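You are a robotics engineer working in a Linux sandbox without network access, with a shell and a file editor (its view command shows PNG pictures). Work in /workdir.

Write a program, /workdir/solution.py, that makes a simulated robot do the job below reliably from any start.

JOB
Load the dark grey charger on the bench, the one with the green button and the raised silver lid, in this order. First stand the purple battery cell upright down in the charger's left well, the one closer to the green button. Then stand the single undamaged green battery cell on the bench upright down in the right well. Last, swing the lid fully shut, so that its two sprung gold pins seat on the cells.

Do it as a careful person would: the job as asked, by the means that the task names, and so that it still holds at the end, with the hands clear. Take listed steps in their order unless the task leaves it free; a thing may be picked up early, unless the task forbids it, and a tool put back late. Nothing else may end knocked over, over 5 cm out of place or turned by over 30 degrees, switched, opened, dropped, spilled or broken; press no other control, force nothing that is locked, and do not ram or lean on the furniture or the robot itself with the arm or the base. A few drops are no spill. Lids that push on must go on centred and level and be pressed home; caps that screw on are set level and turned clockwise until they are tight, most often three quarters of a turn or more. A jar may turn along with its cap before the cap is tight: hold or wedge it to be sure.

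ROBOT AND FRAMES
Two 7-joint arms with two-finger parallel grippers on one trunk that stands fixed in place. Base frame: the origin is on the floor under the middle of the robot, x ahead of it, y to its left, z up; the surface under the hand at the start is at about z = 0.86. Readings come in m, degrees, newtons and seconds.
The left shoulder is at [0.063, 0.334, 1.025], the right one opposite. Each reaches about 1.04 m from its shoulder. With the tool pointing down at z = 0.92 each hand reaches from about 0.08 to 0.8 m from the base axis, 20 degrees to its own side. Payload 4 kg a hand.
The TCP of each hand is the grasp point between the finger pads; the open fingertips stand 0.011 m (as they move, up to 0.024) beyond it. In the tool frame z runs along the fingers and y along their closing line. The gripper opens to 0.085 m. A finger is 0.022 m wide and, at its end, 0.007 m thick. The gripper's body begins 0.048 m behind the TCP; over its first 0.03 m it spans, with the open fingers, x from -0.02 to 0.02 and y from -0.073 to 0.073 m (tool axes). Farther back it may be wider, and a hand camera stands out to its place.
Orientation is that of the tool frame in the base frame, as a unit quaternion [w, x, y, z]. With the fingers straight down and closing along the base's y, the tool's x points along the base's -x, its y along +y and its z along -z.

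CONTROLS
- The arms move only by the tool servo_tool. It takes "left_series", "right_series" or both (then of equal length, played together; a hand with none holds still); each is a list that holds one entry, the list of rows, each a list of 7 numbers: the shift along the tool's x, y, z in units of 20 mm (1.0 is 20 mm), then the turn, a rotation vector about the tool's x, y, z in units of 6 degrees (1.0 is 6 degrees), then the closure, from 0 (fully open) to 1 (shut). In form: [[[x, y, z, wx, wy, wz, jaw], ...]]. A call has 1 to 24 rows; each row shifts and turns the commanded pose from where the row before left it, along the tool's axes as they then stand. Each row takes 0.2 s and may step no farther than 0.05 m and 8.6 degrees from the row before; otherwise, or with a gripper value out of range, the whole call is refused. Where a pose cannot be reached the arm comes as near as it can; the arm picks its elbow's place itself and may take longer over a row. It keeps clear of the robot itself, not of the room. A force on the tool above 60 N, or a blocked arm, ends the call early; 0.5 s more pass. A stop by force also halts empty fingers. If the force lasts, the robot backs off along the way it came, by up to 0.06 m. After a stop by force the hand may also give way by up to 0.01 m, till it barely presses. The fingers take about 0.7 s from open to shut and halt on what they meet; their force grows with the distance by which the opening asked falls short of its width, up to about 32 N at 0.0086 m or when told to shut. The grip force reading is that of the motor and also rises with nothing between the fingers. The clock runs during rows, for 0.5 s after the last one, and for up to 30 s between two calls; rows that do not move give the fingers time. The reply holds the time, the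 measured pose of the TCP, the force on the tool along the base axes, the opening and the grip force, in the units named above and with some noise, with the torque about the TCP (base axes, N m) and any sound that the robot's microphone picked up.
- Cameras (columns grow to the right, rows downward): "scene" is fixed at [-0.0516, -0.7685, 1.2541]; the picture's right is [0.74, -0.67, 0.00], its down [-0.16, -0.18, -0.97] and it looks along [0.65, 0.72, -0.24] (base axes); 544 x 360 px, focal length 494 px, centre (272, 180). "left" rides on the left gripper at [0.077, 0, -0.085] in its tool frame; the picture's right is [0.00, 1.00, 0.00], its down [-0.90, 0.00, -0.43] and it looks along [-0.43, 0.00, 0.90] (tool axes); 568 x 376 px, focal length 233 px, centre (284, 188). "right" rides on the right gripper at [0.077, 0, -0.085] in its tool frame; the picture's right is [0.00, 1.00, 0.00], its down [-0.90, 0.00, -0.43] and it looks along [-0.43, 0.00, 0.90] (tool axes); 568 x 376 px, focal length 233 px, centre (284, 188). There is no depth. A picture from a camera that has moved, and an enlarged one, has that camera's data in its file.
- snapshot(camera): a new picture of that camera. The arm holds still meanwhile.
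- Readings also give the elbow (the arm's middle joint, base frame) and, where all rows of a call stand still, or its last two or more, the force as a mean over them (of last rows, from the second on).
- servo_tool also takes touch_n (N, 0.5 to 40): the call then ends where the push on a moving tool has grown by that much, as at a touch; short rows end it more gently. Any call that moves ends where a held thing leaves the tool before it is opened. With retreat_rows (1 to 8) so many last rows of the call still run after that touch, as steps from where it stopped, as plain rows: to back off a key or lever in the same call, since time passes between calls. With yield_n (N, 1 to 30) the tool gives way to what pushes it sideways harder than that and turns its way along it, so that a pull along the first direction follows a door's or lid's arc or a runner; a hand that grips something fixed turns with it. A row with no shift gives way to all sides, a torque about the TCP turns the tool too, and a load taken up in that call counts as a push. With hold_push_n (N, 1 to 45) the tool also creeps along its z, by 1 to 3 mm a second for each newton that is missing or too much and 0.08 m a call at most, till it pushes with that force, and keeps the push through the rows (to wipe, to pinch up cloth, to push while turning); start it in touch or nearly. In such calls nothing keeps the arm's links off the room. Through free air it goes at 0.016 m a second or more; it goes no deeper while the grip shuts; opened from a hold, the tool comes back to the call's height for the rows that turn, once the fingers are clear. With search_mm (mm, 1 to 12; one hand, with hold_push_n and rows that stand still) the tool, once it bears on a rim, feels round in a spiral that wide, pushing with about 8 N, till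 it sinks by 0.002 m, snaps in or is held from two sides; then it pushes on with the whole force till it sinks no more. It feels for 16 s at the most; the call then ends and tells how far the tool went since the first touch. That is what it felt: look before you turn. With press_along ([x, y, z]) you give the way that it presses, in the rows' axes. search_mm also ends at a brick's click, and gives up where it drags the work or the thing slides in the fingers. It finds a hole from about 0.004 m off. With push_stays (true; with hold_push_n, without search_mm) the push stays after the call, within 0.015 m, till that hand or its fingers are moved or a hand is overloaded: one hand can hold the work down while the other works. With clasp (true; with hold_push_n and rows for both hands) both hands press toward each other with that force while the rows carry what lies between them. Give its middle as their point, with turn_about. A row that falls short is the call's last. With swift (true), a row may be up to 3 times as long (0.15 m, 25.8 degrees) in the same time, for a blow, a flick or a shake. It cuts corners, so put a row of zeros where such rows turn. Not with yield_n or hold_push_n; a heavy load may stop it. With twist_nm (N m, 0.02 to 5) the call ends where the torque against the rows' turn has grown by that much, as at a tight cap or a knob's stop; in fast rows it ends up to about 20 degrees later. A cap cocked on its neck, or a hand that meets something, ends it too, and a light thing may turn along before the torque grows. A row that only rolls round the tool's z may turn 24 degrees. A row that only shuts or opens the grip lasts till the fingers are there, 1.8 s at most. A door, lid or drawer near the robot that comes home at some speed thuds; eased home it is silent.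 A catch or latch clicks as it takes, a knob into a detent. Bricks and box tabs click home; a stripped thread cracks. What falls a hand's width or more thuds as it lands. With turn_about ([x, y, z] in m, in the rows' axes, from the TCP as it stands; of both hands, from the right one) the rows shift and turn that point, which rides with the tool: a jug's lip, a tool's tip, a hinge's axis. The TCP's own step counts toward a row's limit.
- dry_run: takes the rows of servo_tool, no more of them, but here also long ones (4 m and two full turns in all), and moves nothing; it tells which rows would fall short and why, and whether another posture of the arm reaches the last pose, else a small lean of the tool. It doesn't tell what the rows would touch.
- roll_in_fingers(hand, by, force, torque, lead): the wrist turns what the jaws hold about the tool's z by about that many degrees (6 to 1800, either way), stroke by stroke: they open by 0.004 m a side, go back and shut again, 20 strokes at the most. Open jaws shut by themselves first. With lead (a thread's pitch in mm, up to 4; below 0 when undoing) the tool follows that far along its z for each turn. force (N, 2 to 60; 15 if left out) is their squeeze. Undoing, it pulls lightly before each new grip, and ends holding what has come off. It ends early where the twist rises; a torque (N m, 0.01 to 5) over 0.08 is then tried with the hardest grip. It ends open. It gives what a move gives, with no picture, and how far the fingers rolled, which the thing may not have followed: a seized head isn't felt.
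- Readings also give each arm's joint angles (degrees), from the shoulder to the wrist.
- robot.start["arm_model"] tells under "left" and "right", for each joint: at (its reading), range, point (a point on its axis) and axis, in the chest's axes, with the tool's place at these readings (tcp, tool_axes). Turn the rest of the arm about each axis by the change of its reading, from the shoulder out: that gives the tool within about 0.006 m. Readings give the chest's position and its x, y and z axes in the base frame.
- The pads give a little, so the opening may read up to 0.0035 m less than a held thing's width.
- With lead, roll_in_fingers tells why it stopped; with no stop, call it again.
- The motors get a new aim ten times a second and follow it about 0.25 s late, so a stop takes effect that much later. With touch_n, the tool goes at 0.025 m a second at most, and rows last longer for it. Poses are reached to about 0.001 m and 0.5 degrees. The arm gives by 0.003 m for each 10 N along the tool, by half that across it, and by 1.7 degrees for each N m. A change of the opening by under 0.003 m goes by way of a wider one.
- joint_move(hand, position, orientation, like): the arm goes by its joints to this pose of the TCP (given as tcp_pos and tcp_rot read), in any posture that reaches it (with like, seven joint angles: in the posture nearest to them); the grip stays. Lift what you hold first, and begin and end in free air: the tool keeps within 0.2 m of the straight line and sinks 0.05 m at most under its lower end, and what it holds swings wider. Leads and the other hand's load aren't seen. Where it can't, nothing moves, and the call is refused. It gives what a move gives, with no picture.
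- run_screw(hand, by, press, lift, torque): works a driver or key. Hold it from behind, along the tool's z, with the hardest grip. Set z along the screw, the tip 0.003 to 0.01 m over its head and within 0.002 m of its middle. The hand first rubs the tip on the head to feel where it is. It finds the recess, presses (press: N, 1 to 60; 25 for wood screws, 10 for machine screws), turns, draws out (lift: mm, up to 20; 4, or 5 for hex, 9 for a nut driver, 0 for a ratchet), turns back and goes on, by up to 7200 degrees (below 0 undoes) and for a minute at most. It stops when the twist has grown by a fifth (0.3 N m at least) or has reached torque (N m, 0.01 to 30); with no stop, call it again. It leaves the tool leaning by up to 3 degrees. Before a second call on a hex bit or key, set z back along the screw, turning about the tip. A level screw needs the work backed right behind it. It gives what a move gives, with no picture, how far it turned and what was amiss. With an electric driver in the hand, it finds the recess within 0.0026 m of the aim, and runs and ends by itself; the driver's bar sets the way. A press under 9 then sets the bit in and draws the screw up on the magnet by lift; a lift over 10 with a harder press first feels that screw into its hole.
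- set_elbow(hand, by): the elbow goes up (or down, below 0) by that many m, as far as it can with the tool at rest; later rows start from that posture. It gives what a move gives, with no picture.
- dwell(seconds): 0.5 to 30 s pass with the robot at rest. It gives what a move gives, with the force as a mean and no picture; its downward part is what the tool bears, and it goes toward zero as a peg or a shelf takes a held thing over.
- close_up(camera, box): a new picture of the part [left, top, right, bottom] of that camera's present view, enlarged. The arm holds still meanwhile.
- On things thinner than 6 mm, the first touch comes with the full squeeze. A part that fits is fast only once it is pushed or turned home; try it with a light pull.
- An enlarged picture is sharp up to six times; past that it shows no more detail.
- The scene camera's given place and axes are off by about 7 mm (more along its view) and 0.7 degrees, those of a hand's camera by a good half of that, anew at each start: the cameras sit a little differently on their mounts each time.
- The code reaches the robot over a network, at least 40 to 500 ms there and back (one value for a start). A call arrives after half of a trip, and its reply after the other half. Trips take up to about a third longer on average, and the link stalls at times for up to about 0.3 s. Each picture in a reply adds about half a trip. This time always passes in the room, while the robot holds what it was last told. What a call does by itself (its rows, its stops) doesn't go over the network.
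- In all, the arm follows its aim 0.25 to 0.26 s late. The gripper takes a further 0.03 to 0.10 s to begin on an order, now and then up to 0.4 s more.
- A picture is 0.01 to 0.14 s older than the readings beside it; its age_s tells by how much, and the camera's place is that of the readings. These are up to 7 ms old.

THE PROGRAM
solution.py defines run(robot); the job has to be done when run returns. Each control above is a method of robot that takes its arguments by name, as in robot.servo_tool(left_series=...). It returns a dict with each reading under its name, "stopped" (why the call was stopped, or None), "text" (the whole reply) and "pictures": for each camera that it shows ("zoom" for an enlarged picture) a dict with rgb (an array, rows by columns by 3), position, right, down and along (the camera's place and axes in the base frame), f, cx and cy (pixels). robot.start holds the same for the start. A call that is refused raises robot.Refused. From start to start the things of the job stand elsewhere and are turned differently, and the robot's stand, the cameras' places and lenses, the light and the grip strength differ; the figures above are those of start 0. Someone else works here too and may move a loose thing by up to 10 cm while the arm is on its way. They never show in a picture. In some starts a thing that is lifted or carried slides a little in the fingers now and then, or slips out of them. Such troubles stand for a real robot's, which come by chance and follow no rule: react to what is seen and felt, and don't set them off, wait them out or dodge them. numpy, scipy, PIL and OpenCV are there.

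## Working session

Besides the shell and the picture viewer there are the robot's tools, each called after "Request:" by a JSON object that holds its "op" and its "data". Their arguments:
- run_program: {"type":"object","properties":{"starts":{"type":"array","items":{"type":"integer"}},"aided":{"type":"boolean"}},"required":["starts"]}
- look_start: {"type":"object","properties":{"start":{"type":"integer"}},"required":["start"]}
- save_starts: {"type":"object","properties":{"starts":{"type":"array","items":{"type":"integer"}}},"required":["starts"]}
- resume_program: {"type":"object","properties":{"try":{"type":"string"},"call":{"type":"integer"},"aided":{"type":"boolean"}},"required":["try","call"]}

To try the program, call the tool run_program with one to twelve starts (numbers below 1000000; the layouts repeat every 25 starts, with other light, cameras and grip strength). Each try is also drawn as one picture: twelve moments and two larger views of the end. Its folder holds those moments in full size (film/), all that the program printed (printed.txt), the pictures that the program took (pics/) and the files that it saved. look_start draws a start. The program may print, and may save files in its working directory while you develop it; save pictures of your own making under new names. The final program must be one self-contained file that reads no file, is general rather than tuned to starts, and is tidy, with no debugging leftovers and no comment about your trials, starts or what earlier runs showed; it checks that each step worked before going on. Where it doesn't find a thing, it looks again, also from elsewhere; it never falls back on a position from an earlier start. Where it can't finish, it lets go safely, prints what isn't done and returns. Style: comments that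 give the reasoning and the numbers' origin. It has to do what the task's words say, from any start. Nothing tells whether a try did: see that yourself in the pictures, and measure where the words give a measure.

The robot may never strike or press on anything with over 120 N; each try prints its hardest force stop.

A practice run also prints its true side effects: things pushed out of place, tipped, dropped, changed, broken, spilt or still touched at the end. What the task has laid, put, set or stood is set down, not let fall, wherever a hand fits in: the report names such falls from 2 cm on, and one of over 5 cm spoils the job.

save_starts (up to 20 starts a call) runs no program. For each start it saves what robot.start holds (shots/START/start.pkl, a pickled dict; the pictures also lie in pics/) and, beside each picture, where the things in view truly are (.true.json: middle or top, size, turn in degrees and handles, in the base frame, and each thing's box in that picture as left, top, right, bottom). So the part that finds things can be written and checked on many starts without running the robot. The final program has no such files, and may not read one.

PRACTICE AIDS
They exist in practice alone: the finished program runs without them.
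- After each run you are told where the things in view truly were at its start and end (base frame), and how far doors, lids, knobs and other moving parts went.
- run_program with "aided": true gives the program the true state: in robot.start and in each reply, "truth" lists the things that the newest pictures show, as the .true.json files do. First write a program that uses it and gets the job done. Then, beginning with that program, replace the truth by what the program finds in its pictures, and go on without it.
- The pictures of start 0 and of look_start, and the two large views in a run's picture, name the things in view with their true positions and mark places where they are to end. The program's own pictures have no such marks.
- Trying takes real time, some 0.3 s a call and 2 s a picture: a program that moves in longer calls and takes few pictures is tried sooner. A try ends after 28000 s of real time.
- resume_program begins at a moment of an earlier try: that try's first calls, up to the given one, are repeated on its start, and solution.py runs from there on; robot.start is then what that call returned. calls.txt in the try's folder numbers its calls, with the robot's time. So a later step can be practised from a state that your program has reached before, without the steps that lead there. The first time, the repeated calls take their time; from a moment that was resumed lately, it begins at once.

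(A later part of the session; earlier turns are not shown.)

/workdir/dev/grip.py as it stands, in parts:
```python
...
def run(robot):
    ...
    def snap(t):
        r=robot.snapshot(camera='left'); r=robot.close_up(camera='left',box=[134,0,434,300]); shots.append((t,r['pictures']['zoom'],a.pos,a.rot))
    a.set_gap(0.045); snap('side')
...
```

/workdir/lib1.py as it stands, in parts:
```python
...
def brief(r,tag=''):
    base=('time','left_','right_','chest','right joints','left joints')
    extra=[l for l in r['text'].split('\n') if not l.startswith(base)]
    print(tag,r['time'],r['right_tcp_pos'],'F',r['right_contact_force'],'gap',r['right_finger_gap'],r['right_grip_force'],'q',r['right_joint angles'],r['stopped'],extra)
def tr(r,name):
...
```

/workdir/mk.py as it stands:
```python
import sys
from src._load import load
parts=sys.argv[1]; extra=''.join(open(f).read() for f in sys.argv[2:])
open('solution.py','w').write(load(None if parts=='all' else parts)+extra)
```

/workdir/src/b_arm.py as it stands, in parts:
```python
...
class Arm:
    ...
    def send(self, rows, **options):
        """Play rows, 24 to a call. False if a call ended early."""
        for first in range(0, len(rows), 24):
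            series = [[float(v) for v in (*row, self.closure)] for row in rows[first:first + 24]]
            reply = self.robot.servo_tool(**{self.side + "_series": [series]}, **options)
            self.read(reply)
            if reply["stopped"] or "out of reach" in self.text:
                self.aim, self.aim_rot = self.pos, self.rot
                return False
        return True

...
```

View /workdir/pics/m.png

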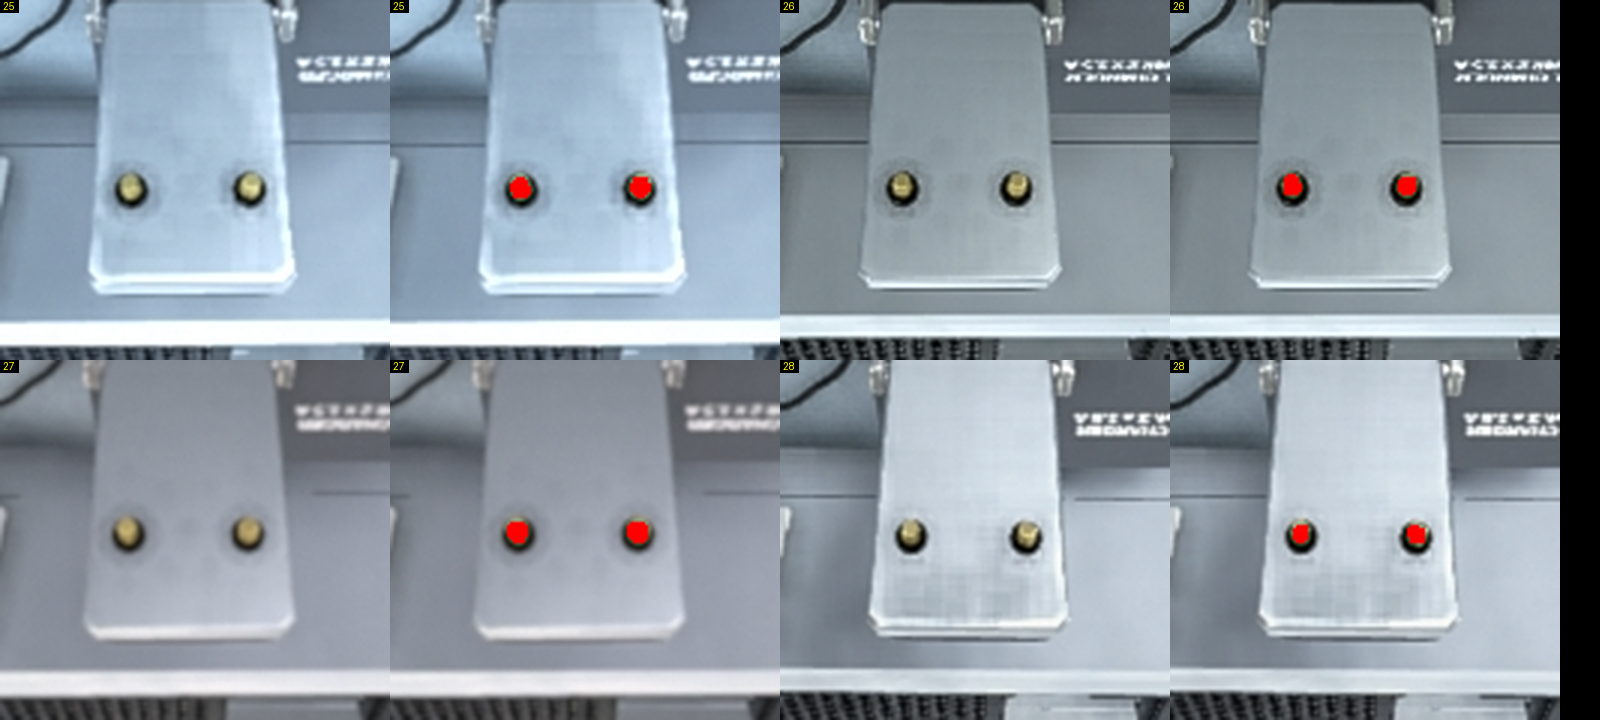

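```bash
cd /workdir && cp -r src src_old && cat > src/a_head.py <<'E'
"""Load the charger: purple cell left, green cell right, then shut the lid.

The right arm does all the work, guided by the camera on its hand. Lengths are
in m, angles in degrees, forces in N, places in the base frame unless said.
"""

from functools import cached_property
from itertools import product
from typing import NamedTuple

import cv2
import numpy as np
from scipy.optimize import least_squares
from scipy.spatial.transform import Rotation

UP = np.array([0.0, 0.0, 1.0])
BENCH_GUESS = 0.86      # from the task's text; the pictures of the charger refine it


class Setback(Exception):
    """A step has not worked and may be tried again; the text says what was amiss."""


class GiveUp(Exception):
    """A step has failed for good."""


def vec(*values):
    return np.array(values, float)


def unit(vector):
    return vector / np.linalg.norm(vector, axis=-1, keepdims=True)


def distance(first, second):
    return np.linalg.norm(first - second, axis=-1)


def ring(count):
    """Level unit vectors, evenly spread round the circle."""
    angles = np.linspace(0, 2 * np.pi, count, endpoint=False)
    return np.c_[np.cos(angles), np.sin(angles), np.zeros(count)]


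def turn(rotation_vector):
    return cv2.Rodrigues(np.radians(rotation_vector))[0]


def turn_between(first, second):
    """The rotation vector, in the axes of `first`, that leads to `second`."""
    return Rotation.from_matrix(first.T @ second).as_rotvec(degrees=True)


def angle_of(across, along):
    return np.degrees(np.arctan2(across, along))
E
cat > src/b_view.py <<'E'


# ----------------------------------------------------------------------- pictures

# Hue range and least saturation of the coloured things, once the picture is
# balanced so that the bench is grey. Their hues then lie near 266, 86, 132 and
# 40; the bounds run about half way to the next colour at the bench.
COLOURS = {"purple": (243, 305, 0.15), "green": (66, 112, 0.15),
           "button": (115, 165, 0.3), "gold": (22, 60, 0.3)}


class View:
    """A picture with its camera.

    `mount` corrects the camera's place and axes, `cast` its colours.
    """

    def __init__(self, picture, mount=np.zeros(6), cast=np.ones(3)):
        self.picture, self.rgb, self.cast = picture, picture["rgb"], cast
        axes = np.array([picture["right"], picture["down"], picture["along"]]).T
        self.origin = picture["position"] + axes @ mount[:3]
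        self.axes = axes @ turn(mount[3:])
        self.focal = picture["f"]
        # Pixel n covers the picture coordinates from n to n + 1.
        self.centre = vec(picture["cx"], picture["cy"]) - 0.5
        self.size = vec(self.rgb.shape[1], self.rgb.shape[0])

    @cached_property
    def balanced(self):
        return cv2.GaussianBlur((self.rgb / self.cast / 255).astype(np.float32), (0, 0), 0.7)

    @cached_property
    def grey(self):
        return self.balanced.mean(axis=2)

    def project(self, points):
        local = (points - self.origin) @ self.axes
        return self.centre + self.focal * local[..., :2] / np.maximum(local[..., 2:], 1e-3)

    def shows(self, points):
        pixels = self.project(points)
        return ((pixels > 1) & (pixels < self.size - 2)).all(axis=-1)

    def on_level(self, pixels, height):
        """Where the pixels' rays meet the level plane at this height."""
        rays = (pixels - self.centre) / self.focal @ self.axes[:, :2].T + self.axes[:, 2]
        return self.origin + rays * (height - self.origin[2]) / rays[..., 2:]

    def scale(self, point):
        """Pixels per metre at a point."""
        return self.focal / max((point - self.origin) @ self.axes[:, 2], 1e-3)

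    def sample(self, image, points):
        """The image's values at a two-dimensional array of points in space."""
        return cv2.remap(image, self.project(points).astype(np.float32), None, cv2.INTER_LINEAR,
                         borderMode=cv2.BORDER_REPLICATE)

    def outlines(self, colour):
        """The outlines, in pixels, of the patches of this colour; the largest first."""
        low, high, least = COLOURS[colour]
        hue, saturation, value = cv2.split(cv2.cvtColor(self.balanced, cv2.COLOR_RGB2HSV))
        chroma = saturation * value * ((hue > low) & (hue < high))
        # Near black the hue is only grain. A blurred edge lies where the chroma
        # has fallen to half, whatever the brightness behind it.
        floor = np.maximum(0.04, cv2.dilate(chroma, np.ones((5, 5))) / 2)
        mask = ((saturation > least) & (chroma > floor)).astype(np.uint8)
        mask = cv2.morphologyEx(mask, cv2.MORPH_OPEN, np.ones((3, 3)))
        found, _ = cv2.findContours(mask, cv2.RETR_EXTERNAL, cv2.CHAIN_APPROX_NONE)
        return [outline[:, 0] for outline in sorted(found, key=cv2.contourArea, reverse=True)]


def colour_cast(rgb):
    """The bench's colour in a picture from above: the brighter pixels of its near half."""
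    pixels = rgb[:len(rgb) // 2].reshape(-1, 3) + 1.0
    bright = pixels[pixels.mean(axis=1) >= np.median(pixels.mean(axis=1))]
    return np.median(bright / bright.mean(axis=1, keepdims=True), axis=0)


def hull_distance(corners, pixels):
    """How far each pixel lies outside (negative: inside) the convex hull of the corners."""
    hull = corners[cv2.convexHull(corners.astype(np.float32), returnPoints=False)[:, 0]]
    normals = unit((np.roll(hull, -1, axis=0) - hull) @ [[0, -1], [1, 0]])
    return (pixels @ normals.T - (hull * normals).sum(axis=1)).max(axis=1)


def clear_of(view, outline, *shapes):
    """The part of an outline that does not lie on these shapes, given by their corners."""
    for corners in shapes:
        margin = 0.0005 * view.scale(corners.mean(axis=0))
        outline = outline[hull_distance(view.project(corners), outline) > margin]
    return outline
E
rm src/b_arm.py src/c_view.py
cat > src/c_arm.py <<'E'


# --------------------------------------------------------------------------- arms

class Pose(NamedTuple):
    """The tool pointing down, with its tips leaning toward the heading.

    The closing line is level and across the heading; the camera is behind.
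    """

    pos: np.ndarray
    heading: float
    lean: float

    @property
    def rot(self):
        return turn(self.heading * UP) @ turn([0, 180 - self.lean, 0])

    def shifted(self, shift):
        return self._replace(pos=self.pos + shift)

    def not_below(self, height):
        return self.shifted(max(0, height - self.pos[2]) * UP)

    def steps_to(self, goal, length, angle):
        """Evenly spaced poses up to the goal, no farther apart than this."""
        spin = np.hypot(goal.heading - self.heading, goal.lean - self.lean)
        count = int(max(distance(goal.pos, self.pos) / length, spin / angle)) + 1
        return [Pose(*(old + (new - old) * step / count for old, new in zip(self, goal)))
                for step in range(1, count + 1)]


class Arm:
    """One arm with its camera. `pos` and `rot` are measured, `aim` is commanded."""

    OPEN = 0.085

    def __init__(self, robot, side):
        self.robot, self.side = robot, side
        self.closure = 0.0
        self.mount, self.cast = np.zeros(6), np.ones(3)
        self.aim = Pose(np.zeros(3), 0, 0)
        self.read(robot.start)
        self.aim_here()
        # The camera in the tool's axes, to tell beforehand what it will show.
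        picture = dict(robot.start["pictures"][side])
        picture["position"] = picture["position"] - self.pos
        self.camera = picture | {key: self.rot.T @ picture[key]
                                 for key in ("position", "right", "down", "along")}

    def read(self, reply):
        self.rot = Rotation.from_quat(np.roll(reply[self.side + "_tcp_rot"], -1)).as_matrix()
        self.pos = np.array(reply[self.side + "_tcp_pos"])
        self.gap = reply[self.side + "_finger_gap"]
        self.text = reply["text"]

    def aim_here(self):
        """Reckon further rows from where the tool really is."""
        heading = angle_of(-self.rot[0, 1], self.rot[1, 1])
        heading += 360 * round((self.aim.heading - heading) / 360)
        self.aim = Pose(self.pos, heading, angle_of(-self.rot[2, 0], -self.rot[2, 2]))

    def rows(self, poses):
        """A row to each pose, in the tool's units of 20 mm and 6 degrees."""
        return [[*(old.rot.T @ (new.pos - old.pos) / 0.02).tolist(),
                 *(turn_between(old.rot, new.rot) / 6).tolist(), self.closure]
                for old, new in zip([self.aim, *poses], poses)]

    def reaches(self, poses):
        reply = self.robot.dry_run(**{self.side + "_series": [self.rows(poses)]})
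        return "fall short" not in reply["text"]

    def follow(self, poses, **options):
        """Go through the poses, 24 to a call. False if a call ended early."""
        for first in range(0, len(poses), 24):
            part = poses[first:first + 24]
            reply = self.robot.servo_tool(**{self.side + "_series": [self.rows(part)]}, **options)
            self.read(reply)
            self.aim = part[-1]
            if reply["stopped"] or "out of reach" in self.text:
                self.aim_here()
                return False
        return True

    def move(self, goal, step=0.035, **options):
        """A straight move; a row may be 0.05 m and 8.6 degrees at most."""
        return self.follow(self.aim.steps_to(goal, step, 7), **options)

    def nudge(self, shift, **options):
        return self.move(self.aim.shifted(shift), **options)

    def settle(self, goal, tolerance):
        """Take out the few millimetres by which the joints stick short of their aim."""
        for _ in range(4):
            self.aim_here()
            error = goal.pos - self.pos
            if np.linalg.norm(error) < tolerance and np.linalg.norm(turn_between(self.rot, goal.rot)) < 1:
                break
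            self.move(goal.shifted(-0.2 * error))

    def set_gap(self, gap):
        """Ask the fingers for an opening; 0 is the full squeeze."""
        closure = float(np.clip(1 - gap / self.OPEN, 0, 1))
        if closure != self.closure:
            self.closure = closure
            self.follow([self.aim])

    def swing(self, goal, posture):
        """Go by the joints, into the posture nearest to the given angles."""
        orientation = np.roll(Rotation.from_matrix(goal.rot).as_quat(), 1)
        self.read(self.robot.joint_move(hand=self.side, position=goal.pos.tolist(),
                                        orientation=orientation.tolist(), like=posture))
        self.aim_here()

    def look(self):
        picture = self.robot.snapshot(camera=self.side)["pictures"][self.side]
        return View(picture, self.mount, self.cast)

    def zoom(self, points, margin):
        """An enlarged picture of these points and a margin round them."""
        view = View(self.camera, self.mount)
        points = (points - self.pos) @ self.rot
        pixels, border = view.project(points), margin * view.scale(points.mean(axis=0))
        low = np.clip(pixels.min(axis=0) - border, 0, view.size - 40)
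        high = np.clip(pixels.max(axis=0) + border, low + 40, view.size)
        reply = self.robot.close_up(camera=self.side, box=[int(edge) for edge in (*low, *high)])
        return View(reply["pictures"]["zoom"], self.mount, self.cast)


def hand_points(gap):
    """Points all through the hand, in tool axes.

    Each box is one half of a part; the sizes are from the task's text and
    from side views of the hand.
    """
    pad = gap / 2
    boxes = [((-0.011, pad, -0.015), (0.011, pad + 0.014, 0.024)),      # finger
             ((-0.014, pad, -0.045), (0.014, pad + 0.035, -0.015)),     # its links
             ((-0.020, 0, -0.095), (0.020, 0.070, -0.045)),             # palm and knuckles
             ((-0.052, 0, -0.095), (0.090, 0.020, -0.081)),             # plug and camera
             ((-0.052, 0, -0.120), (0.101, 0.020, -0.100)),
             ((-0.045, 0, -0.300), (0.045, 0.045, -0.100)),             # wrist
             ((0.035, 0, -0.175), (0.082, 0.050, -0.130))]              # its bracket
    half = np.array([point for box in boxes for point in product(
        *(np.linspace(low, high, int((high - low) / 0.012) + 2) for low, high in zip(*box)))])
    return np.r_[half, half * [1, -1, 1]]
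E
cat > src/d_charger.py <<'E'


# -------------------------------------------------------------------- the charger

class Charger:
    """Where the charger stands, and its shape as measured on the device.

    Its frame has the origin midway between the mouths of the two wells, x
    toward the lid's hinge, y toward the button and z up.
    """

    WELLS = {"purple": vec(0, 0.020, 0), "green": vec(0, -0.020, 0)}
    MOUTH_RADIUS, WELL_DEPTH, ABOVE_BENCH = 0.011, 0.028, 0.040
    BUTTON = vec(-0.025, 0.109, 0.008)
    HINGE = vec(0.074, 0, 0.051)
    # Points of the lid: from the hinge along the plate, sideways, out of its upper face.
    PINS = np.array([(0.074, side, -0.011) for side in (-0.020, 0.020)])
    LID_GRIP, LID_HANDLE, LID_WIDTH = vec(0.094, 0, 0.015), vec(0.094, 0, 0.037), 0.070
    # Boxes that the hand stays out of, as their lowest and highest corners.
    SOLIDS = [((-0.024, -0.043, -0.04), (0.024, 0.043, 0.000)),     # block with the wells
              ((-0.044, -0.008, -0.04), (-0.029, 0.008, 0.060)),    # post of the lid's catch
              ((-0.040, 0.051, -0.04), (0.068, 0.133, 0.000)),      # control box
              ((-0.040, 0.094, 0.00), (-0.010, 0.124, 0.012)),      # button
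              ((0.012, 0.082, 0.00), (0.052, 0.110, 0.028)),        # mode switch
              ((0.066, -0.045, -0.04), (0.150, 0.133, 0.045)),      # housing
              ((0.065, -0.037, 0.04), (0.135, 0.037, 0.160)),       # raised lid
              ((0.220, -1.000, -0.04), (1.000, 1.000, 1.000)),      # behind the bench
              ((-1.000, -1.000, -0.04), (1.000, -0.330, 0.200))]    # beside the bench

    def __init__(self, origin, heading):
        self.origin, self.heading, self.axes = origin, heading, turn(heading * UP)
        self.bench = origin[2] - self.ABOVE_BENCH

    def place(self, points):
        return self.origin + points @ self.axes.T

    def local(self, points):
        return (points - self.origin) @ self.axes

    def pose(self, point, heading, lean):
        return Pose(self.place(np.array(point)), self.heading + heading, lean)

    def mouth(self, colour):
        return self.place(self.WELLS[colour])

    def mouths(self):
        return np.array([self.mouth(colour) for colour in self.WELLS])

    def on_lid(self, points, angle):
        """Where points of the lid are when it stands open by this angle."""
        return self.place(self.HINGE + (points * [-1, 1, 1]) @ turn([0, angle, 0]).T)


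def find_buttons(view):
    """The places of the green patches that have the size of the 21 mm button."""
    height = BENCH_GUESS + Charger.ABOVE_BENCH + Charger.BUTTON[2]
    for outline in view.outlines("button"):
        point = view.on_level(outline.mean(axis=0), height)
        width = 2 * np.sqrt(cv2.contourArea(outline) / np.pi) / view.scale(point)
        if 0.011 < width < 0.03:
            yield point


def charger_with(button, heading):
    return Charger(button - turn(heading * UP) @ Charger.BUTTON, heading)


def match_wells(view, guess):
    """Slide the pair of mouths up to 12 mm: the best contrast (0 to 1) and its charger."""
    steps = np.arange(-0.012, 0.0121, 0.001)
    shifts = np.array(list(product(steps, steps, [0])))

    def brightness(radius):
        points = (guess.mouths()[:, None] + radius * ring(16)).reshape(-1, 3)
        return view.sample(view.grey, shifts[:, None] + points)

    inside, outside = (brightness(guess.MOUTH_RADIUS + side) for side in (-0.0025, 0.0025))
    # A round hole is darker inside nearly all the way round, a straight edge
    # only on one side; so the weaker spokes count, but for those the post hides.
    contrast = np.sort((outside - inside) / (outside + inside + 0.03))[:, 4:20].mean(axis=1)
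    return contrast.max(), Charger(guess.origin + shifts[contrast.argmax()], guess.heading)


def mouth_edges(view, charger):
    """For each well, the pixels where its black mouth meets the grey block."""
    radii = charger.MOUTH_RADIUS + np.linspace(-0.003, 0.003, 61)
    edges = []
    for mouth in charger.mouths():
        points = mouth + ring(60)[:, None] * radii[:, None]
        profiles = view.sample(view.grey, points)
        inner, outer = profiles[:, :8].mean(axis=1), profiles[:, -8:].mean(axis=1)
        # Spokes that run into the silver post are far brighter than the block.
        block = np.percentile(outer, 30)
        clean = (inner < 0.4 * block) & (outer > 0.6 * block) & (profiles.max(axis=1) < 1.4 * block)
        dark = (profiles < (inner + outer)[:, None] / 2).sum(axis=1).clip(0, len(radii) - 1)
        pixels = view.project(points[np.arange(len(points)), dark])
        edges.append(pixels[clean & view.shows(points[:, -1])])
    return edges


def fit_charger(sightings, guess):
    """The charger and the camera's mount that best explain the edges in all pictures.

    `sightings` pairs each picture with its mouth_edges. Returns the charger,
    the mount and the median misfit.
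    """
    def unpack(values):
        return Charger(guess.origin + values[:3] / 1000, guess.heading + values[3]), mount_of(values)

    def mount_of(values):
        # Values of 1 stand for the mount's usual errors, 4 mm and 0.4 degrees.
        return values[4:10] * np.repeat([0.004, 0.4], 3)

    def misfits(values):
        charger, mount = unpack(values)
        radius = charger.MOUTH_RADIUS + values[10] / 1000
        return np.concatenate([distance(View(picture, mount).on_level(pixels, mouth[2]), mouth) - radius
                               for picture, edges in sightings
                               for mouth, pixels in zip(charger.mouths(), edges)])

    # An edge is good to about 0.3 mm.
    values = least_squares(lambda values: np.r_[misfits(values) / 0.0003, values[4:10]],
                           np.zeros(11), loss="soft_l1").x
    return *unpack(values), np.median(np.abs(misfits(values)))


def lid_angle(view, charger):
    """How far the lid is open, by its two gold pins; None if they do not show."""
    spots = np.array([outline.mean(axis=0) for outline in view.outlines("gold")])
    if len(spots) < 2:
        return None

    def misfit(angle):
        pins = view.project(charger.on_lid(charger.PINS, angle))
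        return distance(pins[:, None], spots).min(axis=1).max()

    angle = min(range(45, 126), key=misfit)
    return angle if misfit(angle) < 0.004 * view.scale(charger.on_lid(charger.PINS[0], angle)) else None
E
cat > src/e_cell.py <<'E'


# ---------------------------------------------------------------------- the cells

class Cell:
    """An 18650 cell: its middle, and its axis from the foot to the top."""

    RADIUS, LENGTH = 0.0091, 0.065
    BEVEL = 0.0007      # rounding of the sleeve at the ends
    DISC = 0.0066       # radius of the bare metal on the ends
    RING = ring(32)

    def __init__(self, centre, axis=UP):
        self.centre, self.axis = centre, axis
        self.foot, self.top = (centre + end * self.LENGTH * axis for end in (-0.5, 0.5))
        self.tilt = angle_of(np.hypot(*axis[:2]), axis[2])
        across = unit(np.cross(axis, np.eye(3)[np.abs(axis).argmin()]))
        self.spokes = self.RING @ np.array([across, np.cross(axis, across), axis])
        self.rims = np.concatenate([
            centre + end * (self.LENGTH / 2 - back) * axis + (self.RADIUS - self.BEVEL + back) * self.spokes
            for end in (-1, 1) for back in (0, self.BEVEL)])

    def seen_from(self, tool):
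        """This cell in the axes of a tool (an arm or a pose)."""
        return Cell((self.centre - tool.pos) @ tool.rot, self.axis @ tool.rot)

    def carried_by(self, tool):
        """This cell, given in the tool's axes, in the base frame."""
        return Cell(tool.pos + tool.rot @ self.centre, tool.rot @ self.axis)


def outline_misfit(view, outline, cell):
    """Distance in m from each point of a patch's outline to the nearest edge of the cell.

    On an end that faces the camera, the colour stops at the metal disc or,
    where the sleeve shines, already at the rim.
    """
    distances = [hull_distance(view.project(cell.rims), outline)]
    for end, outward in ((cell.top, cell.axis), (cell.foot, -cell.axis)):
        if (view.origin - end) @ outward > 0.001:
            distances += [-hull_distance(view.project(end + radius * cell.spokes), outline)
                          for radius in (cell.RADIUS, cell.DISC)]
    nearest = np.choose(np.abs(distances).argmin(axis=0), distances)
    # The outline runs through the middles of the patch's last pixels.
    return (nearest + 0.5) / view.scale(cell.centre)


def fit_cell(view, outline, guesses, spread, axes=np.eye(3)):
    """The cell that best explains an outline, and the share of it within 0.7 mm.

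    `spread` tells how far the cell may differ from a guess: three shifts and
    three turns along and about `axes`.
    """
    if len(outline) < 15:
        return guesses[0], 0.0
    outline = outline[::len(outline) // 150 + 1]

    def moved(guess, values):
        change = values * spread
        return Cell(guess.centre + axes @ change[:3], turn(axes @ change[3:]) @ guess.axis)

    def residuals(values, guess, tolerance):
        # Errors far beyond the tolerance, at glints and hidden parts, count less and less.
        errors = outline_misfit(view, outline, moved(guess, values)) / tolerance
        return np.r_[np.sign(errors) * np.sqrt(np.log1p(errors ** 2)), values]

    def refine(guess):
        values = np.zeros(6)
        for tolerance in (0.005, 0.0015, 0.0005):
            result = least_squares(residuals, values, args=(guess, tolerance), method="lm",
                                   ftol=1e-4, max_nfev=150)
            values = result.x
        return result.cost, moved(guess, values)

    _, cell = min(map(refine, guesses), key=lambda fit: fit[0])
    return cell, np.mean(np.abs(outline_misfit(view, outline, cell)) < 0.0007)


def outline_at(view, colour, cell):
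    """The outline of the patch of this colour that covers most of where the cell should be."""
    corners = view.project(cell.rims)
    return max(view.outlines(colour), default=np.zeros((0, 2), int),
               key=lambda outline: np.sum(hull_distance(corners, outline) < 0.005 * view.scale(cell.centre)))


def recognise(view, outline, bench):
    """The cell behind an outline, and how well it fits (0 to 1).

    One picture tells the distance only to some 4 mm, so the cell is taken to
    stand or lie on the bench unless another pose fits clearly better.
    """
    upright = view.on_level(outline.mean(axis=0), bench + Cell.LENGTH / 2)
    flat = view.on_level(outline, bench + Cell.RADIUS)
    along = np.linalg.svd(flat - flat.mean(axis=0), full_matrices=False)[2][0]
    fits = [fit_cell(view, outline, [Cell(upright)], vec(0.05, 0.05, 0, 0, 0, 0)),
            fit_cell(view, outline, [Cell(flat.mean(axis=0), along)], vec(0.05, 0.05, 0, 0, 0, 60))]
    resting = max(fits, key=lambda fit: fit[1])
    if resting[1] > 0.75:
        return resting
    free = fit_cell(view, outline, [cell for cell, _ in fits], np.repeat([0.03, 40], 3))
    return free if free[1] > resting[1] + 0.15 else resting


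def right_way_up(view, cell):
    return cell


def bare_spots(view, charger):
    """Places on the bench in front of the charger, the one with most room first."""
    step = 0.005
    grid = np.meshgrid(np.arange(-0.38, -0.02, step), np.arange(-0.2, 0.22, step), [-charger.ABOVE_BENCH])
    points = charger.place(np.concatenate(grid, axis=2))
    colours = view.sample(view.balanced, points)
    grey = colours.mean(axis=2)
    # Bare bench is colourless and evenly bright, but for soft shadows.
    bare = (np.ptp(colours, axis=2) < 0.2 * grey) & (np.abs(grey / np.median(grey) - 1) < 0.3)
    bare = np.pad(bare & view.shows(points), 1).astype(np.uint8)
    room = step * cv2.distanceTransform(bare, cv2.DIST_L2, 5)[1:-1, 1:-1]
    points, room = points[::8, ::8].reshape(-1, 3), room[::8, ::8].ravel()
    # Beyond 0.12 m more room is of no use; then the arm's easy middle reach decides.
    score = np.minimum(room, 0.12) - 0.1 * distance(points[:, :2], vec(0.5, -0.15))
    return [points[index] for index in np.argsort(-score)[:5] if room[index] > 0.03]
E
cat > src/f_job.py <<'E'


# ------------------------------------------------------------------------ the job

# Lean of the tool on an upright cell: enough to keep the wrist off the raised
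# lid and within reach, little enough to keep the fingers off the post.
LEAN = 18

# Poses to look over the bench from. The first shows nearly all of it; the
# others show its near edge, its sides and what the fingers or the charger hide.
LOOKOUTS = [Pose(vec(0.36, -0.08, 1.17), 0, LEAN), Pose(vec(0.33, -0.20, 1.15), 0, -5),
            Pose(vec(0.42, 0.06, 1.15), 20, 5), Pose(vec(0.52, -0.25, 1.15), -40, 5),
            Pose(vec(0.58, -0.08, 1.15), 0, 0)]

# Poses in the charger's frame to measure the wells from. The first also shows
# the button and the lid. They differ in distance, lean and heading, which
# tells an error of the camera's mount from a shift of the charger.
WELL_VIEWS = [((-0.04, 0, 0.19), 0, 18), ((0, 0, 0.085), 0, 18), ((-0.03, 0, 0.10), 0, 35),
              ((-0.05, -0.04, 0.10), -70, 5), ((-0.02, -0.03, 0.11), -45, 12)]


class Job:
    def __init__(self, robot):
        self.robot = robot
        self.arm = Arm(robot, "right")
        self.charger = None
        self.survey = None      # the last picture from the first lookout
        self.cells = {}         # the cells that are not in the hand, as last seen
        self.loaded = set()     # the colours of those that sit in their wells
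        self.held = None        # the cell in the hand, in tool axes

    # ................................................................. getting about

    def clearance(self, points, ignore=None):
        """The least distance of the points from the charger and the cells."""
        if self.charger is None:
            return np.inf
        boxes = list(self.charger.SOLIDS)
        for colour, cell in self.cells.items():
            if colour != ignore:
                rims = self.charger.local(cell.rims)
                boxes.append((rims.min(axis=0), rims.max(axis=0)))
        points = self.charger.local(points)
        return min(distance(points, np.clip(points, low, high)).min() for low, high in boxes)

    def is_clear(self, poses, shape, margin, ignore=None):
        """Whether a shape, in tool axes, keeps off things and above the bench in these poses."""
        bench = self.charger.bench if self.charger else BENCH_GUESS
        placed = (pose.pos + shape @ pose.rot.T for pose in poses)
        return all(points[:, 2].min() > bench + min(margin, 0.002) and self.clearance(points, ignore) > margin
                   for points in placed)

    def travel(self, goal, then=()):
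        """Go to a pose by the lowest way that is clear: up, across, down.

        Nothing moves, and the answer is False, if the arm cannot get there or
        on through the poses `then`. The wrist may turn either way round.
        """
        arm, start = self.arm, self.arm.aim
        shape = hand_points(arm.gap)
        if self.held:
            shape = np.r_[shape, self.held.rims, [self.held.centre]]
        if not self.is_clear([goal], shape, 0.008):
            return False
        spin = (goal.heading - start.heading + 180) % 360 - 180
        for spin in (spin, spin - np.copysign(360, spin)):
            end, *after = (pose._replace(heading=pose.heading - goal.heading + start.heading + spin)
                           for pose in (goal, *then))
            for height in np.arange(min(start.pos[2], end.pos[2]), 1.3, 0.015):
                first, last = start.not_below(height), end.not_below(height)
                # Unknown things on the bench (tray, pen, scanner) are under 0.04 m high.
                way = [first, *first.steps_to(last, 0.02, 10)]
                if self.is_clear(way, shape, 0.012) and self.is_above_clutter(way, shape):
                    break
            if arm.reaches([first, *first.steps_to(last, 0.1, 30), end, *after]):
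                for corner in (first, last, end):
                    if distance(corner.pos, arm.aim.pos) > 0.001 or corner is last:
                        if not arm.move(corner):
                            raise Setback("the hand was stopped on its way")
                arm.settle(end, 0.003)
                return True
        return False

    def is_above_clutter(self, poses, shape):
        bench = self.charger.bench if self.charger else BENCH_GUESS
        return all(pose.pos[2] + (shape @ pose.rot[2]).min() > bench + 0.045 for pose in poses)

    def travel_to_any(self, goals, what):
        for goal in goals:
            if self.travel(goal):
                return
        raise Setback(f"the arm cannot get {what}")

    def lookouts(self):
        """Pictures of the bench from one lookout after the other."""
        self.arm.set_gap(Arm.OPEN)
        for pose in LOOKOUTS:
            if self.travel(pose):
                view = self.arm.look()
                if pose is LOOKOUTS[0]:
                    self.survey = view
                yield view

    def get_ready(self):
        """Park the left arm aside, and bring the right one over the bench, elbow up."""
        Arm(self.robot, "left").swing(Pose(vec(0.33, 0.47, 1.18), 60, 0), [-20, 0, 0, 80, 0, 95, 145])
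        self.arm.swing(LOOKOUTS[0], [15, 5, -30, 85, 15, 80, 130])
        self.arm.cast = colour_cast(self.arm.look().rgb)

    # ........................................................... finding the charger

    def find_charger(self):
        for view in self.lookouts():
            for button in find_buttons(view):
                self.charger = None
                if self.travel(charger_with(button, 0).pose(*WELL_VIEWS[0])) and self.measure_charger():
                    return
        raise Setback("the charger is not to be seen")

    def measure_charger(self):
        """From above a green button: find the wells beside it, and calibrate the camera on them."""
        view = self.arm.look()
        # The button is to the left of the wells, so the charger faces the robot.
        matches = [match_wells(view, charger_with(button, heading))
                   for button in find_buttons(view) for heading in range(-60, 61, 3)]
        contrast, self.charger = max(matches, key=lambda match: match[0], default=(0, None))
        # The wells give 0.6 to 0.8, other dark things no more than 0.3.
        if contrast < 0.4:
            return False
        sightings = []
        for pose in WELL_VIEWS:
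            if len(sightings) < 4 and self.travel(self.charger.pose(*pose)):
                view = self.arm.zoom(self.charger.mouths(), 0.028)
                contrast, match = match_wells(view, self.charger)
                if contrast > 0.4:
                    sightings.append((view.picture, mouth_edges(view, match)))
        if len(sightings) < 3:
            return False
        charger, mount, misfit = fit_charger(sightings, self.charger)
        if not misfit < 0.0003:
            return False
        self.charger, self.arm.mount = charger, mount
        return True

    # ................................................................ finding a cell

    def patches(self, view, colour):
        """Outlines of this colour that are on this bench and no larger than a cell."""
        for outline in view.outlines(colour)[:4]:
            point = view.on_level(outline.mean(axis=0), self.charger.bench + 0.02)
            area = cv2.contourArea(outline) / view.scale(point) ** 2
            x, y, _ = self.charger.local(point)
            # A cell covers 12 square centimetres from the side, and may be partly hidden.
            if 1e-4 < area < 3e-3 and -0.6 < x < 0.25 and -0.3 < y < 0.6:
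                yield outline

    def note_cells(self, view):
        """Keep track of the loose cells that a picture shows, so as to stay clear of them."""
        for colour in Charger.WELLS.keys() - self.loaded:
            fits = [recognise(view, outline, self.charger.bench) for outline in self.patches(view, colour)]
            if fits:
                self.cells[colour] = max(fits, key=lambda fit: fit[1])[0]

    def find_cell(self, colour):
        for view in self.lookouts():
            self.note_cells(view)
            for outline in self.patches(view, colour):
                rough, _ = recognise(view, outline, self.charger.bench)
                cell = self.inspect(colour, rough)
                if cell:
                    self.cells[colour] = cell
                    return cell
        raise Setback(f"the {colour} cell is not to be seen")

    def inspect(self, colour, rough):
        """Go close to what may be the cell and measure it; None if it is not there."""
        arm, bench = self.arm, self.charger.bench
        # A lying cell is looked at along its axis, to see one of its ends.
        ahead = 0 if rough.tilt < 45 else (angle_of(rough.axis[1], rough.axis[0]) + 90) % 180 - 90
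        if not any(self.travel(Pose(vec(*rough.centre[:2], bench + height), ahead + heading, lean))
                   for height, lean, heading in product((0.14, 0.22), (LEAN, 40, 0), (0, -30, 30))):
            return None
        # The whole picture first: the cell may have been moved meanwhile.
        view = arm.look()
        self.note_cells(view)
        outline = min(self.patches(view, colour), default=None,
                      key=lambda outline: distance(outline.mean(axis=0), view.project(rough.centre)))
        if outline is None:
            return None
        rough, _ = recognise(view, outline, bench)
        view = arm.zoom(rough.rims, 0.015)
        outline = outline_at(view, colour, rough)
        if len(outline) < 50:
            return None
        cell, share = recognise(view, outline, bench)
        return right_way_up(view, cell) if share > 0.55 else None

    def look_again(self, colour, cell, tolerance):
        """The cell measured anew; a setback if it is no longer where it was."""
        view = self.arm.zoom(cell.rims, 0.015)
        again, share = fit_cell(view, outline_at(view, colour, cell), [cell], vec(0.01, 0.01, 0, 0, 0, 10))
        if share < 0.5 or distance(again.centre, cell.centre) > tolerance:
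            raise Setback(f"the {colour} cell is no longer where it was")
        return again

    # ................................................................ picking it up

    def grips(self, cell):
        """Poses to grip a cell in, the most useful first."""
        if cell.tilt < 10:
            # Just below the top: the fingers then cover 30 of the 37 mm that stay out of the well.
            for lean, heading in product((LEAN, 35, 50, 0), (0, -20, 20, -40, 40, -65, 65, -90, 90)):
                yield Pose(cell.top - 0.004 * cell.axis, self.charger.heading + heading, lean)
            return
        # A fallen cell is taken near its top with the tips leaning toward its
        # foot, so that the hand stays above the bench when it stands it up.
        # The other leans serve only to carry it to a place with more room.
        to_foot = angle_of(-cell.axis[1], -cell.axis[0])
        for along, (heading, lean) in product((0.015, 0.025, 0, -0.02), (
                (0, 25), (0, 10), (0, 40), (180, -35), (0, 0), (180, 0), (0, -25), (180, 25))):
            pose = Pose(cell.centre + along * cell.axis, to_foot + heading, lean)
            # Draw back till the fingertips' lowest corner is 3 mm above the bench.
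            corner = pose.pos[2] + 0.024 * pose.rot[2, 2] - 0.011 * abs(pose.rot[2, 0])
            back = max(0.012, (self.charger.bench + 0.003 - corner) / -pose.rot[2, 2])
            yield pose.shifted(-back * pose.rot[:, 2])

    def go_above(self, colour, cell):
        """Choose a grip that is clear of other things and in reach, and go 0.08 m above it."""
        for opening, margin in ((0.045, 0.008), (0.028, 0.001)):
            self.arm.set_gap(opening)
            shape = hand_points(opening)
            for grip in self.grips(cell):
                above = grip.shifted(0.08 * UP)
                if (self.is_clear(above.steps_to(grip, 0.015, 10), shape, margin, ignore=colour)
                        and self.travel(above, then=[grip, grip.shifted(0.11 * UP)])):
                    return grip._replace(heading=self.arm.aim.heading)
        raise Setback(f"the fingers cannot get at the {colour} cell")

    def pick(self, colour, cell):
        arm = self.arm
        grip = self.go_above(colour, cell)
        seen = self.look_again(colour, cell, 0.008)
        grip = grip.shifted(seen.centre - cell.centre)
        arm.move(grip.shifted(0.08 * UP))
        if not arm.move(grip, step=0.01, touch_n=4):
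            raise Setback(f"the hand met something beside the {colour} cell")
        arm.settle(grip, 0.0015)
        seen = self.look_again(colour, seen, 0.005).seen_from(arm)
        arm.set_gap(0)
        if not 0.014 < arm.gap < 0.022:
            raise Setback(f"the fingers did not shut on the {colour} cell")
        # The fingers have centred the cell between them.
        self.held = Cell(seen.centre * [1, 0, 1], unit(seen.axis * [1, 0, 1]))
        del self.cells[colour]

    def grip_has_changed(self, colour):
        """Look at the cell in the hand, and note its new pose if it has slid or turned."""
        arm = self.arm
        if arm.gap < 0.014:
            raise Setback(f"the {colour} cell slipped out")
        before = self.held.carried_by(arm)
        view = arm.zoom(before.rims, 0.02)
        # The pads mirror the cell's colour.
        pads = [arm.pos + np.array(list(product((-0.011, 0.011), (0.0085 * side, 0.012 * side), (-0.03, 0.024))))
                @ arm.rot.T for side in (-1, 1)]
        outline = clear_of(view, outline_at(view, colour, before), *pads)
        # Between the pads it can only slide in their plane and turn about the closing line.
        guesses = [Cell(before.centre, turn(angle * arm.rot[:, 1]) @ before.axis) for angle in (0, -35, 35)]
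        now, share = fit_cell(view, outline, guesses, vec(0.006, 0.0005, 0.006, 0.5, 25, 0.5), arm.rot)
        if share < 0.5:
            raise Setback(f"the {colour} cell is not to be seen in the hand")
        # The ends' places in the picture are sharp, the tilt is good to only 5 degrees.
        ends = distance(*(view.project(np.array([cell.foot, cell.top])) for cell in (before, now)))
        if ends.max() < 0.0012 * view.scale(now.centre) and now.axis @ before.axis > np.cos(np.radians(7)):
            return False
        self.held = now.seen_from(arm)
        return True

    # .............................................................. setting it down

    def upright_at(self, foot, heading):
        """The pose in which the held cell stands upright with its foot there."""
        pose = Pose(foot, heading, angle_of(-self.held.axis[0], -self.held.axis[2]))
        return pose.shifted(-pose.rot @ self.held.foot)

    def let_go(self, colour, opening):
        self.cells[colour], self.held = self.held.carried_by(self.arm), None
        self.arm.set_gap(opening)
        self.arm.nudge(0.09 * UP, step=0.02)

    def insert(self, colour):
        """Stand the held cell in its well. False if this grip does not allow it."""
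        arm, charger = self.arm, self.charger
        mouth = charger.mouth(colour)
        # Opened to 26 mm, the fingers stay 4 mm off the cell in the other well.
        opening = 0.026
        for _ in range(3):
            seated = self.upright_at(mouth - charger.WELL_DEPTH * UP, charger.heading)
            # First with the foot above the post, then 8 mm above the mouth.
            high, low = (seated.shifted((charger.WELL_DEPTH + lift) * UP) for lift in (0.075, 0.008))
            if not (self.is_clear(high.steps_to(seated, 0.01, 10), hand_points(opening), 0.002)
                    and self.travel(high, then=[seated])):
                return False
            if self.grip_has_changed(colour):
                continue
            low = low._replace(heading=arm.aim.heading)
            if not arm.move(low, step=0.01, touch_n=3):
                raise Setback(f"the {colour} cell met something above its well")
            arm.settle(low, 0.0008)
            if not self.grip_has_changed(colour):
                break
        else:
            return False

        def short_by():
            return arm.pos[2] - seated.pos[2]

        # Aim 6 mm past the floor, so that the move ends by touch.
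        arm.nudge(-(short_by() + 0.006) * UP, step=0.003, touch_n=3)
        if short_by() > 0.004 and arm.gap > 0.014:
            # It bears on the rim: the well leaves only a millimetre of play.
            arm.follow([arm.aim] * 5, hold_push_n=5, search_mm=5, press_along=(-UP @ arm.rot).tolist())
            arm.aim_here()
        # Two thirds in, the well guides it the rest of the way.
        if short_by() > 0.009:
            raise Setback(f"the {colour} cell did not go into its well")
        self.let_go(colour, opening)
        return True

    def put_down(self, colour):
        """Set the held cell on bare bench, upright if the hand allows it, to be gripped anew."""
        arm, shape = self.arm, hand_points(0.04)

        def lying_at(spot, heading):
            lean = self.upright_at(spot, heading).lean
            pose = Pose(spot + Cell.RADIUS * UP, heading, lean - np.copysign(90, lean))
            pose = pose.shifted(-pose.rot @ self.held.centre)
            return pose.not_below(spot[2] + 0.003 - (shape @ pose.rot[2]).min())

        spots = bare_spots(self.survey, self.charger)
        for _ in range(3):
            for pose_at, spot, heading in product((self.upright_at, lying_at), spots, (0, -45, 45, -90)):
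                # Whichever way the tool leans, its tips point away from the robot.
                backward = pose_at(spot, heading).lean < -20
                pose = pose_at(spot, heading + 180 * backward)
                if (self.is_clear([pose], shape, 0.01)
                        and self.travel(pose.shifted(0.055 * UP), then=[pose.shifted(-0.01 * UP)])):
                    break
            else:
                raise Setback(f"there is no room to set the {colour} cell down")
            try:
                if not self.grip_has_changed(colour):
                    break
            except Setback:
                break
        arm.nudge(-0.07 * UP, step=0.004, touch_n=3)
        self.let_go(colour, 0.04)

    def free_hand(self, colour):
        """After a setback: set down what the hand still holds, and lift it clear."""
        arm = self.arm
        if self.held and arm.gap > 0.014:
            self.put_down(colour)
        elif self.held:
            # Till it is seen again, the cell is taken to stand where it fell.
            below = self.held.carried_by(arm).centre
            self.cells[colour], self.held = Cell(vec(*below[:2], self.charger.bench + Cell.LENGTH / 2)), None
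        arm.set_gap(max(arm.gap + 0.008, 0.026))
        arm.move(arm.aim.not_below(self.charger.bench + 0.14), step=0.02)

    def is_seated(self, colour):
        """Look from above whether the cell stands at the bottom of its well."""
        charger = self.charger
        seated = Cell(charger.mouth(colour) + (Cell.LENGTH / 2 - charger.WELL_DEPTH) * UP)
        self.travel_to_any((charger.pose(charger.WELLS[colour] + height * UP, 0, LEAN)
                            for height in (0.123, 0.16)), "above the wells")
        view = self.arm.zoom(seated.rims, 0.015)
        mouth = charger.mouth(colour) + charger.MOUTH_RADIUS * Cell.RING
        outline = clear_of(view, outline_at(view, colour, seated), mouth)
        cell, share = fit_cell(view, outline, [seated], vec(0.0005, 0.0005, 0.01, 1, 1, 0))
        if share < 0.5 or distance(cell.top, seated.top) > 0.005:
            self.loaded.discard(colour)
            return False
        self.cells[colour] = seated
        self.loaded.add(colour)
        return True

    def load(self, colour):
        """Get a cell into its well, by way of the bench as often as its grip needs it."""
        for _ in range(8):
            try:
                cell = self.find_cell(colour)
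                if distance(cell.centre, self.charger.mouth(colour)) < 0.02 and self.is_seated(colour):
                    return
                self.pick(colour, cell)
                if not self.insert(colour):
                    self.put_down(colour)
                elif self.is_seated(colour):
                    return
            except Setback as setback:
                print(f"Trying again: {setback}.")
                self.free_hand(colour)
        raise GiveUp(f"the {colour} cell could not be loaded")

    # ............................................................. shutting the lid

    def swing_lid(self, angle):
        """Take the raised lid by its sides and bring it down to 15 degrees."""
        arm, charger = self.arm, self.charger

        def arc(lean, step):
            return [Pose(charger.on_lid(charger.LID_GRIP, part), charger.heading, lean)
                    for part in np.linspace(angle, 15, int((angle - 15) / step) + 2)]

        # Leaning about 40 degrees, the hand clears the plate at both ends of the arc.
        for lean in (40, 50, 30):
            grip = arc(lean, 30)[0]
            back = -0.085 * grip.rot[:, 2]
            if self.travel(grip.shifted(back), then=arc(lean, 30)):
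                break
        else:
            raise Setback("the arm cannot get at the lid")
        poses = [pose._replace(heading=arm.aim.heading) for pose in arc(lean, 2.5)]
        try:
            if not arm.move(poses[0], step=0.01, touch_n=5):
                raise Setback("the hand met the lid too early")
            arm.settle(poses[0], 0.002)
            # A squeeze of about 8 N carries the lid and lets it turn between the pads.
            arm.set_gap(charger.LID_WIDTH - 0.004)
            if arm.gap < charger.LID_WIDTH - 0.0025:
                raise Setback("the fingers missed the lid")
            if not arm.follow(poses[1:]) or arm.gap < charger.LID_WIDTH - 0.0025:
                raise Setback("the lid did not follow the hand")
        finally:
            arm.set_gap(Arm.OPEN)
            arm.nudge(back)

    def press_lid(self, angle):
        """Press the lid's handle down from this angle with shut fingers, till the catch takes."""
        arm, charger = self.arm, self.charger

        def on_handle(angle):
            pose = Pose(charger.on_lid(charger.LID_HANDLE, angle), arm.aim.heading, LEAN)
            return pose.shifted(-0.024 * pose.rot[:, 2])

        arm.set_gap(0)
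        arm.move(on_handle(angle))
        # The catch takes at about 6 N; 12 N past the shut position is sure of it.
        arm.follow([on_handle(part) for part in np.arange(angle, 0, -2)], touch_n=12)
        arm.nudge(-0.02 * UP, step=0.002, touch_n=12)
        pressed = arm.pos[2]
        # Unlatched, the sprung pins lift the handle by 4 mm or more: feel where it stays.
        arm.nudge(0.02 * UP)
        touched = not arm.nudge(-0.025 * UP, step=0.002, touch_n=2)
        resting = arm.pos[2]
        arm.nudge(0.06 * UP)
        if not touched or resting > pressed + 0.0025 or abs(pressed - on_handle(0).pos[2]) > 0.004:
            raise Setback("the lid has not latched")

    def shut_lid(self):
        self.arm.set_gap(Arm.OPEN)
        self.travel_to_any([self.charger.pose(*WELL_VIEWS[0])], "above the lid")
        angle = lid_angle(self.arm.look(), self.charger)
        if angle is not None:
            self.swing_lid(angle)
        # Below some 55 degrees the pins face away from the camera.
        self.press_lid(60 if angle is None else 30)


def insist(step):
    """Do a step, up to three times."""
    for _ in range(3):
        try:
            return step()
        except Setback as setback:
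            print(f"Trying again: {setback}.")
    raise GiveUp("it failed three times")


def run(robot):
    job = Job(robot)
    job.get_ready()
    insist(job.find_charger)
    for colour in Charger.WELLS:
        job.load(colour)
    assert job.is_seated("purple")
    insist(job.shut_lid)
    job.travel(LOOKOUTS[0])
E
cat > dev/hooks.py <<'E'


# ---- dev hooks
import pickle,time,traceback,functools
np.set_printoptions(precision=1,suppress=True,linewidth=200)
LOG=open('log.txt','w'); FITS=[]; ST={'t':0,'truth':{}, 'n':0,'depth':0}
def log(*a): print(f"{ST['n']:3d} {ST['t']:6.1f}",' '*ST['depth'],*a,file=LOG,flush=True)
def fmt(x):
    if isinstance(x,Cell): return f"Cell({x.centre*1000} ax {np.round(x.axis*100)} tilt {x.tilt:.1f})"
    if isinstance(x,Pose): return f"Pose({x.pos*1000},{x.heading:.0f},{x.lean:.0f})"
    if isinstance(x,(View,Job)): return ''
    if isinstance(x,(list,tuple)): return '['+','.join(fmt(y) for y in x[:3])+']'
    if isinstance(x,np.ndarray): return str(x.shape) if x.size>6 else str(x*1000)
    if isinstance(x,float): return f'{x:.4g}'
    return str(x)[:40]
def trace(owner,name):
    f=getattr(owner,name)
    def g(*a,**k):
        log('>',name,*[fmt(x) for x in a]); ST['depth']+=1
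        try: r=f(*a,**k)
        except Exception as e: ST['depth']-=1; log('!',name,repr(e)); raise
        ST['depth']-=1
        if r is not None: log('<',name,fmt(r))
        return r
    setattr(owner,name,g)
for n in 'travel find_charger find_cell inspect look_again go_above pick grip_has_changed insert put_down free_hand is_seated swing_lid press_lid let_go'.split(): trace(Job,n)
_fit=fit_cell
def fit_cell(view,outline,guesses,spread,axes=np.eye(3)):
    c,s=_fit(view,outline,guesses,spread,axes)
    if view.focal>260:
        FITS.append((ST['n'],view.picture,view.cast,MOUNT[0],outline,c.centre,c.axis,s,spread,dict(ST['truth'])))
        t=[v for k,v in ST['truth'].items() if 'battery' in k]
        t=min(t,key=lambda t:distance(c.centre,t['centre'])) if t else None
        log('fit',fmt(c),f'{s:.2f}',*(('err',(c.centre-t['centre'])*1000,'tilt',t['tilt']) if t else ()))
    return c,s
MOUNT=[np.zeros(6)]
_fc=fit_charger
def fit_charger(*a):
    r=_fc(*a); MOUNT[0]=r[1]; log('charger',r[0].origin*1000,round(r[0].heading,2),r[1][:3]*1000,r[1][3:]*10,round(r[2]*1000,3)); return r
_la=lid_angle
def lid_angle(*a):
    r=_la(*a); log('lid angle',r); return r
class Spy:
    def __init__(s,robot): s.robot=robot; s.start=robot.start; s.Refused=robot.Refused
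    def __getattr__(s,name):
        def call(**k):
            r=getattr(s.robot,name)(**k); ST['n']+=1; ST['t']=r.get('time',ST['t'])
            if name in('snapshot','close_up'): ST['truth']={t['name']:t for t in r.get('truth',[])}
            if name=='dry_run' and 'short' in r['text']: log('dry:',r['text'][29:130])
            if name=='servo_tool':
                o={a:b for a,b in k.items() if 'series' not in a and a!='press_along'}
                x=[l for l in r['text'].split('\n') if any(w in l for w in('heard','reach','stopped','search','left the'))]
                if o or x: log('servo',o,np.array(r['right_tcp_pos'])*1000,'F',np.array(r['right_contact_force']),r['right_finger_gap'],' | '.join(x)[:200])
            return r
        return call
_run=run
def run(robot):
    t=time.process_time()
    try: globals().get('test',_run)(Spy(robot))
    except Exception: log(traceback.format_exc()); print(traceback.format_exc()[-600:])
    finally: log('cpu',round(time.process_time()-t,1)); pickle.dump(FITS,open('fits.pkl','wb'))
E
python3 mk.py all dev/hooks.py && python3 -c "import ast;ast.parse(open('solution.py').read())"; wc solution.py
```

```text
 1102  5803 51538 solution.py
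```

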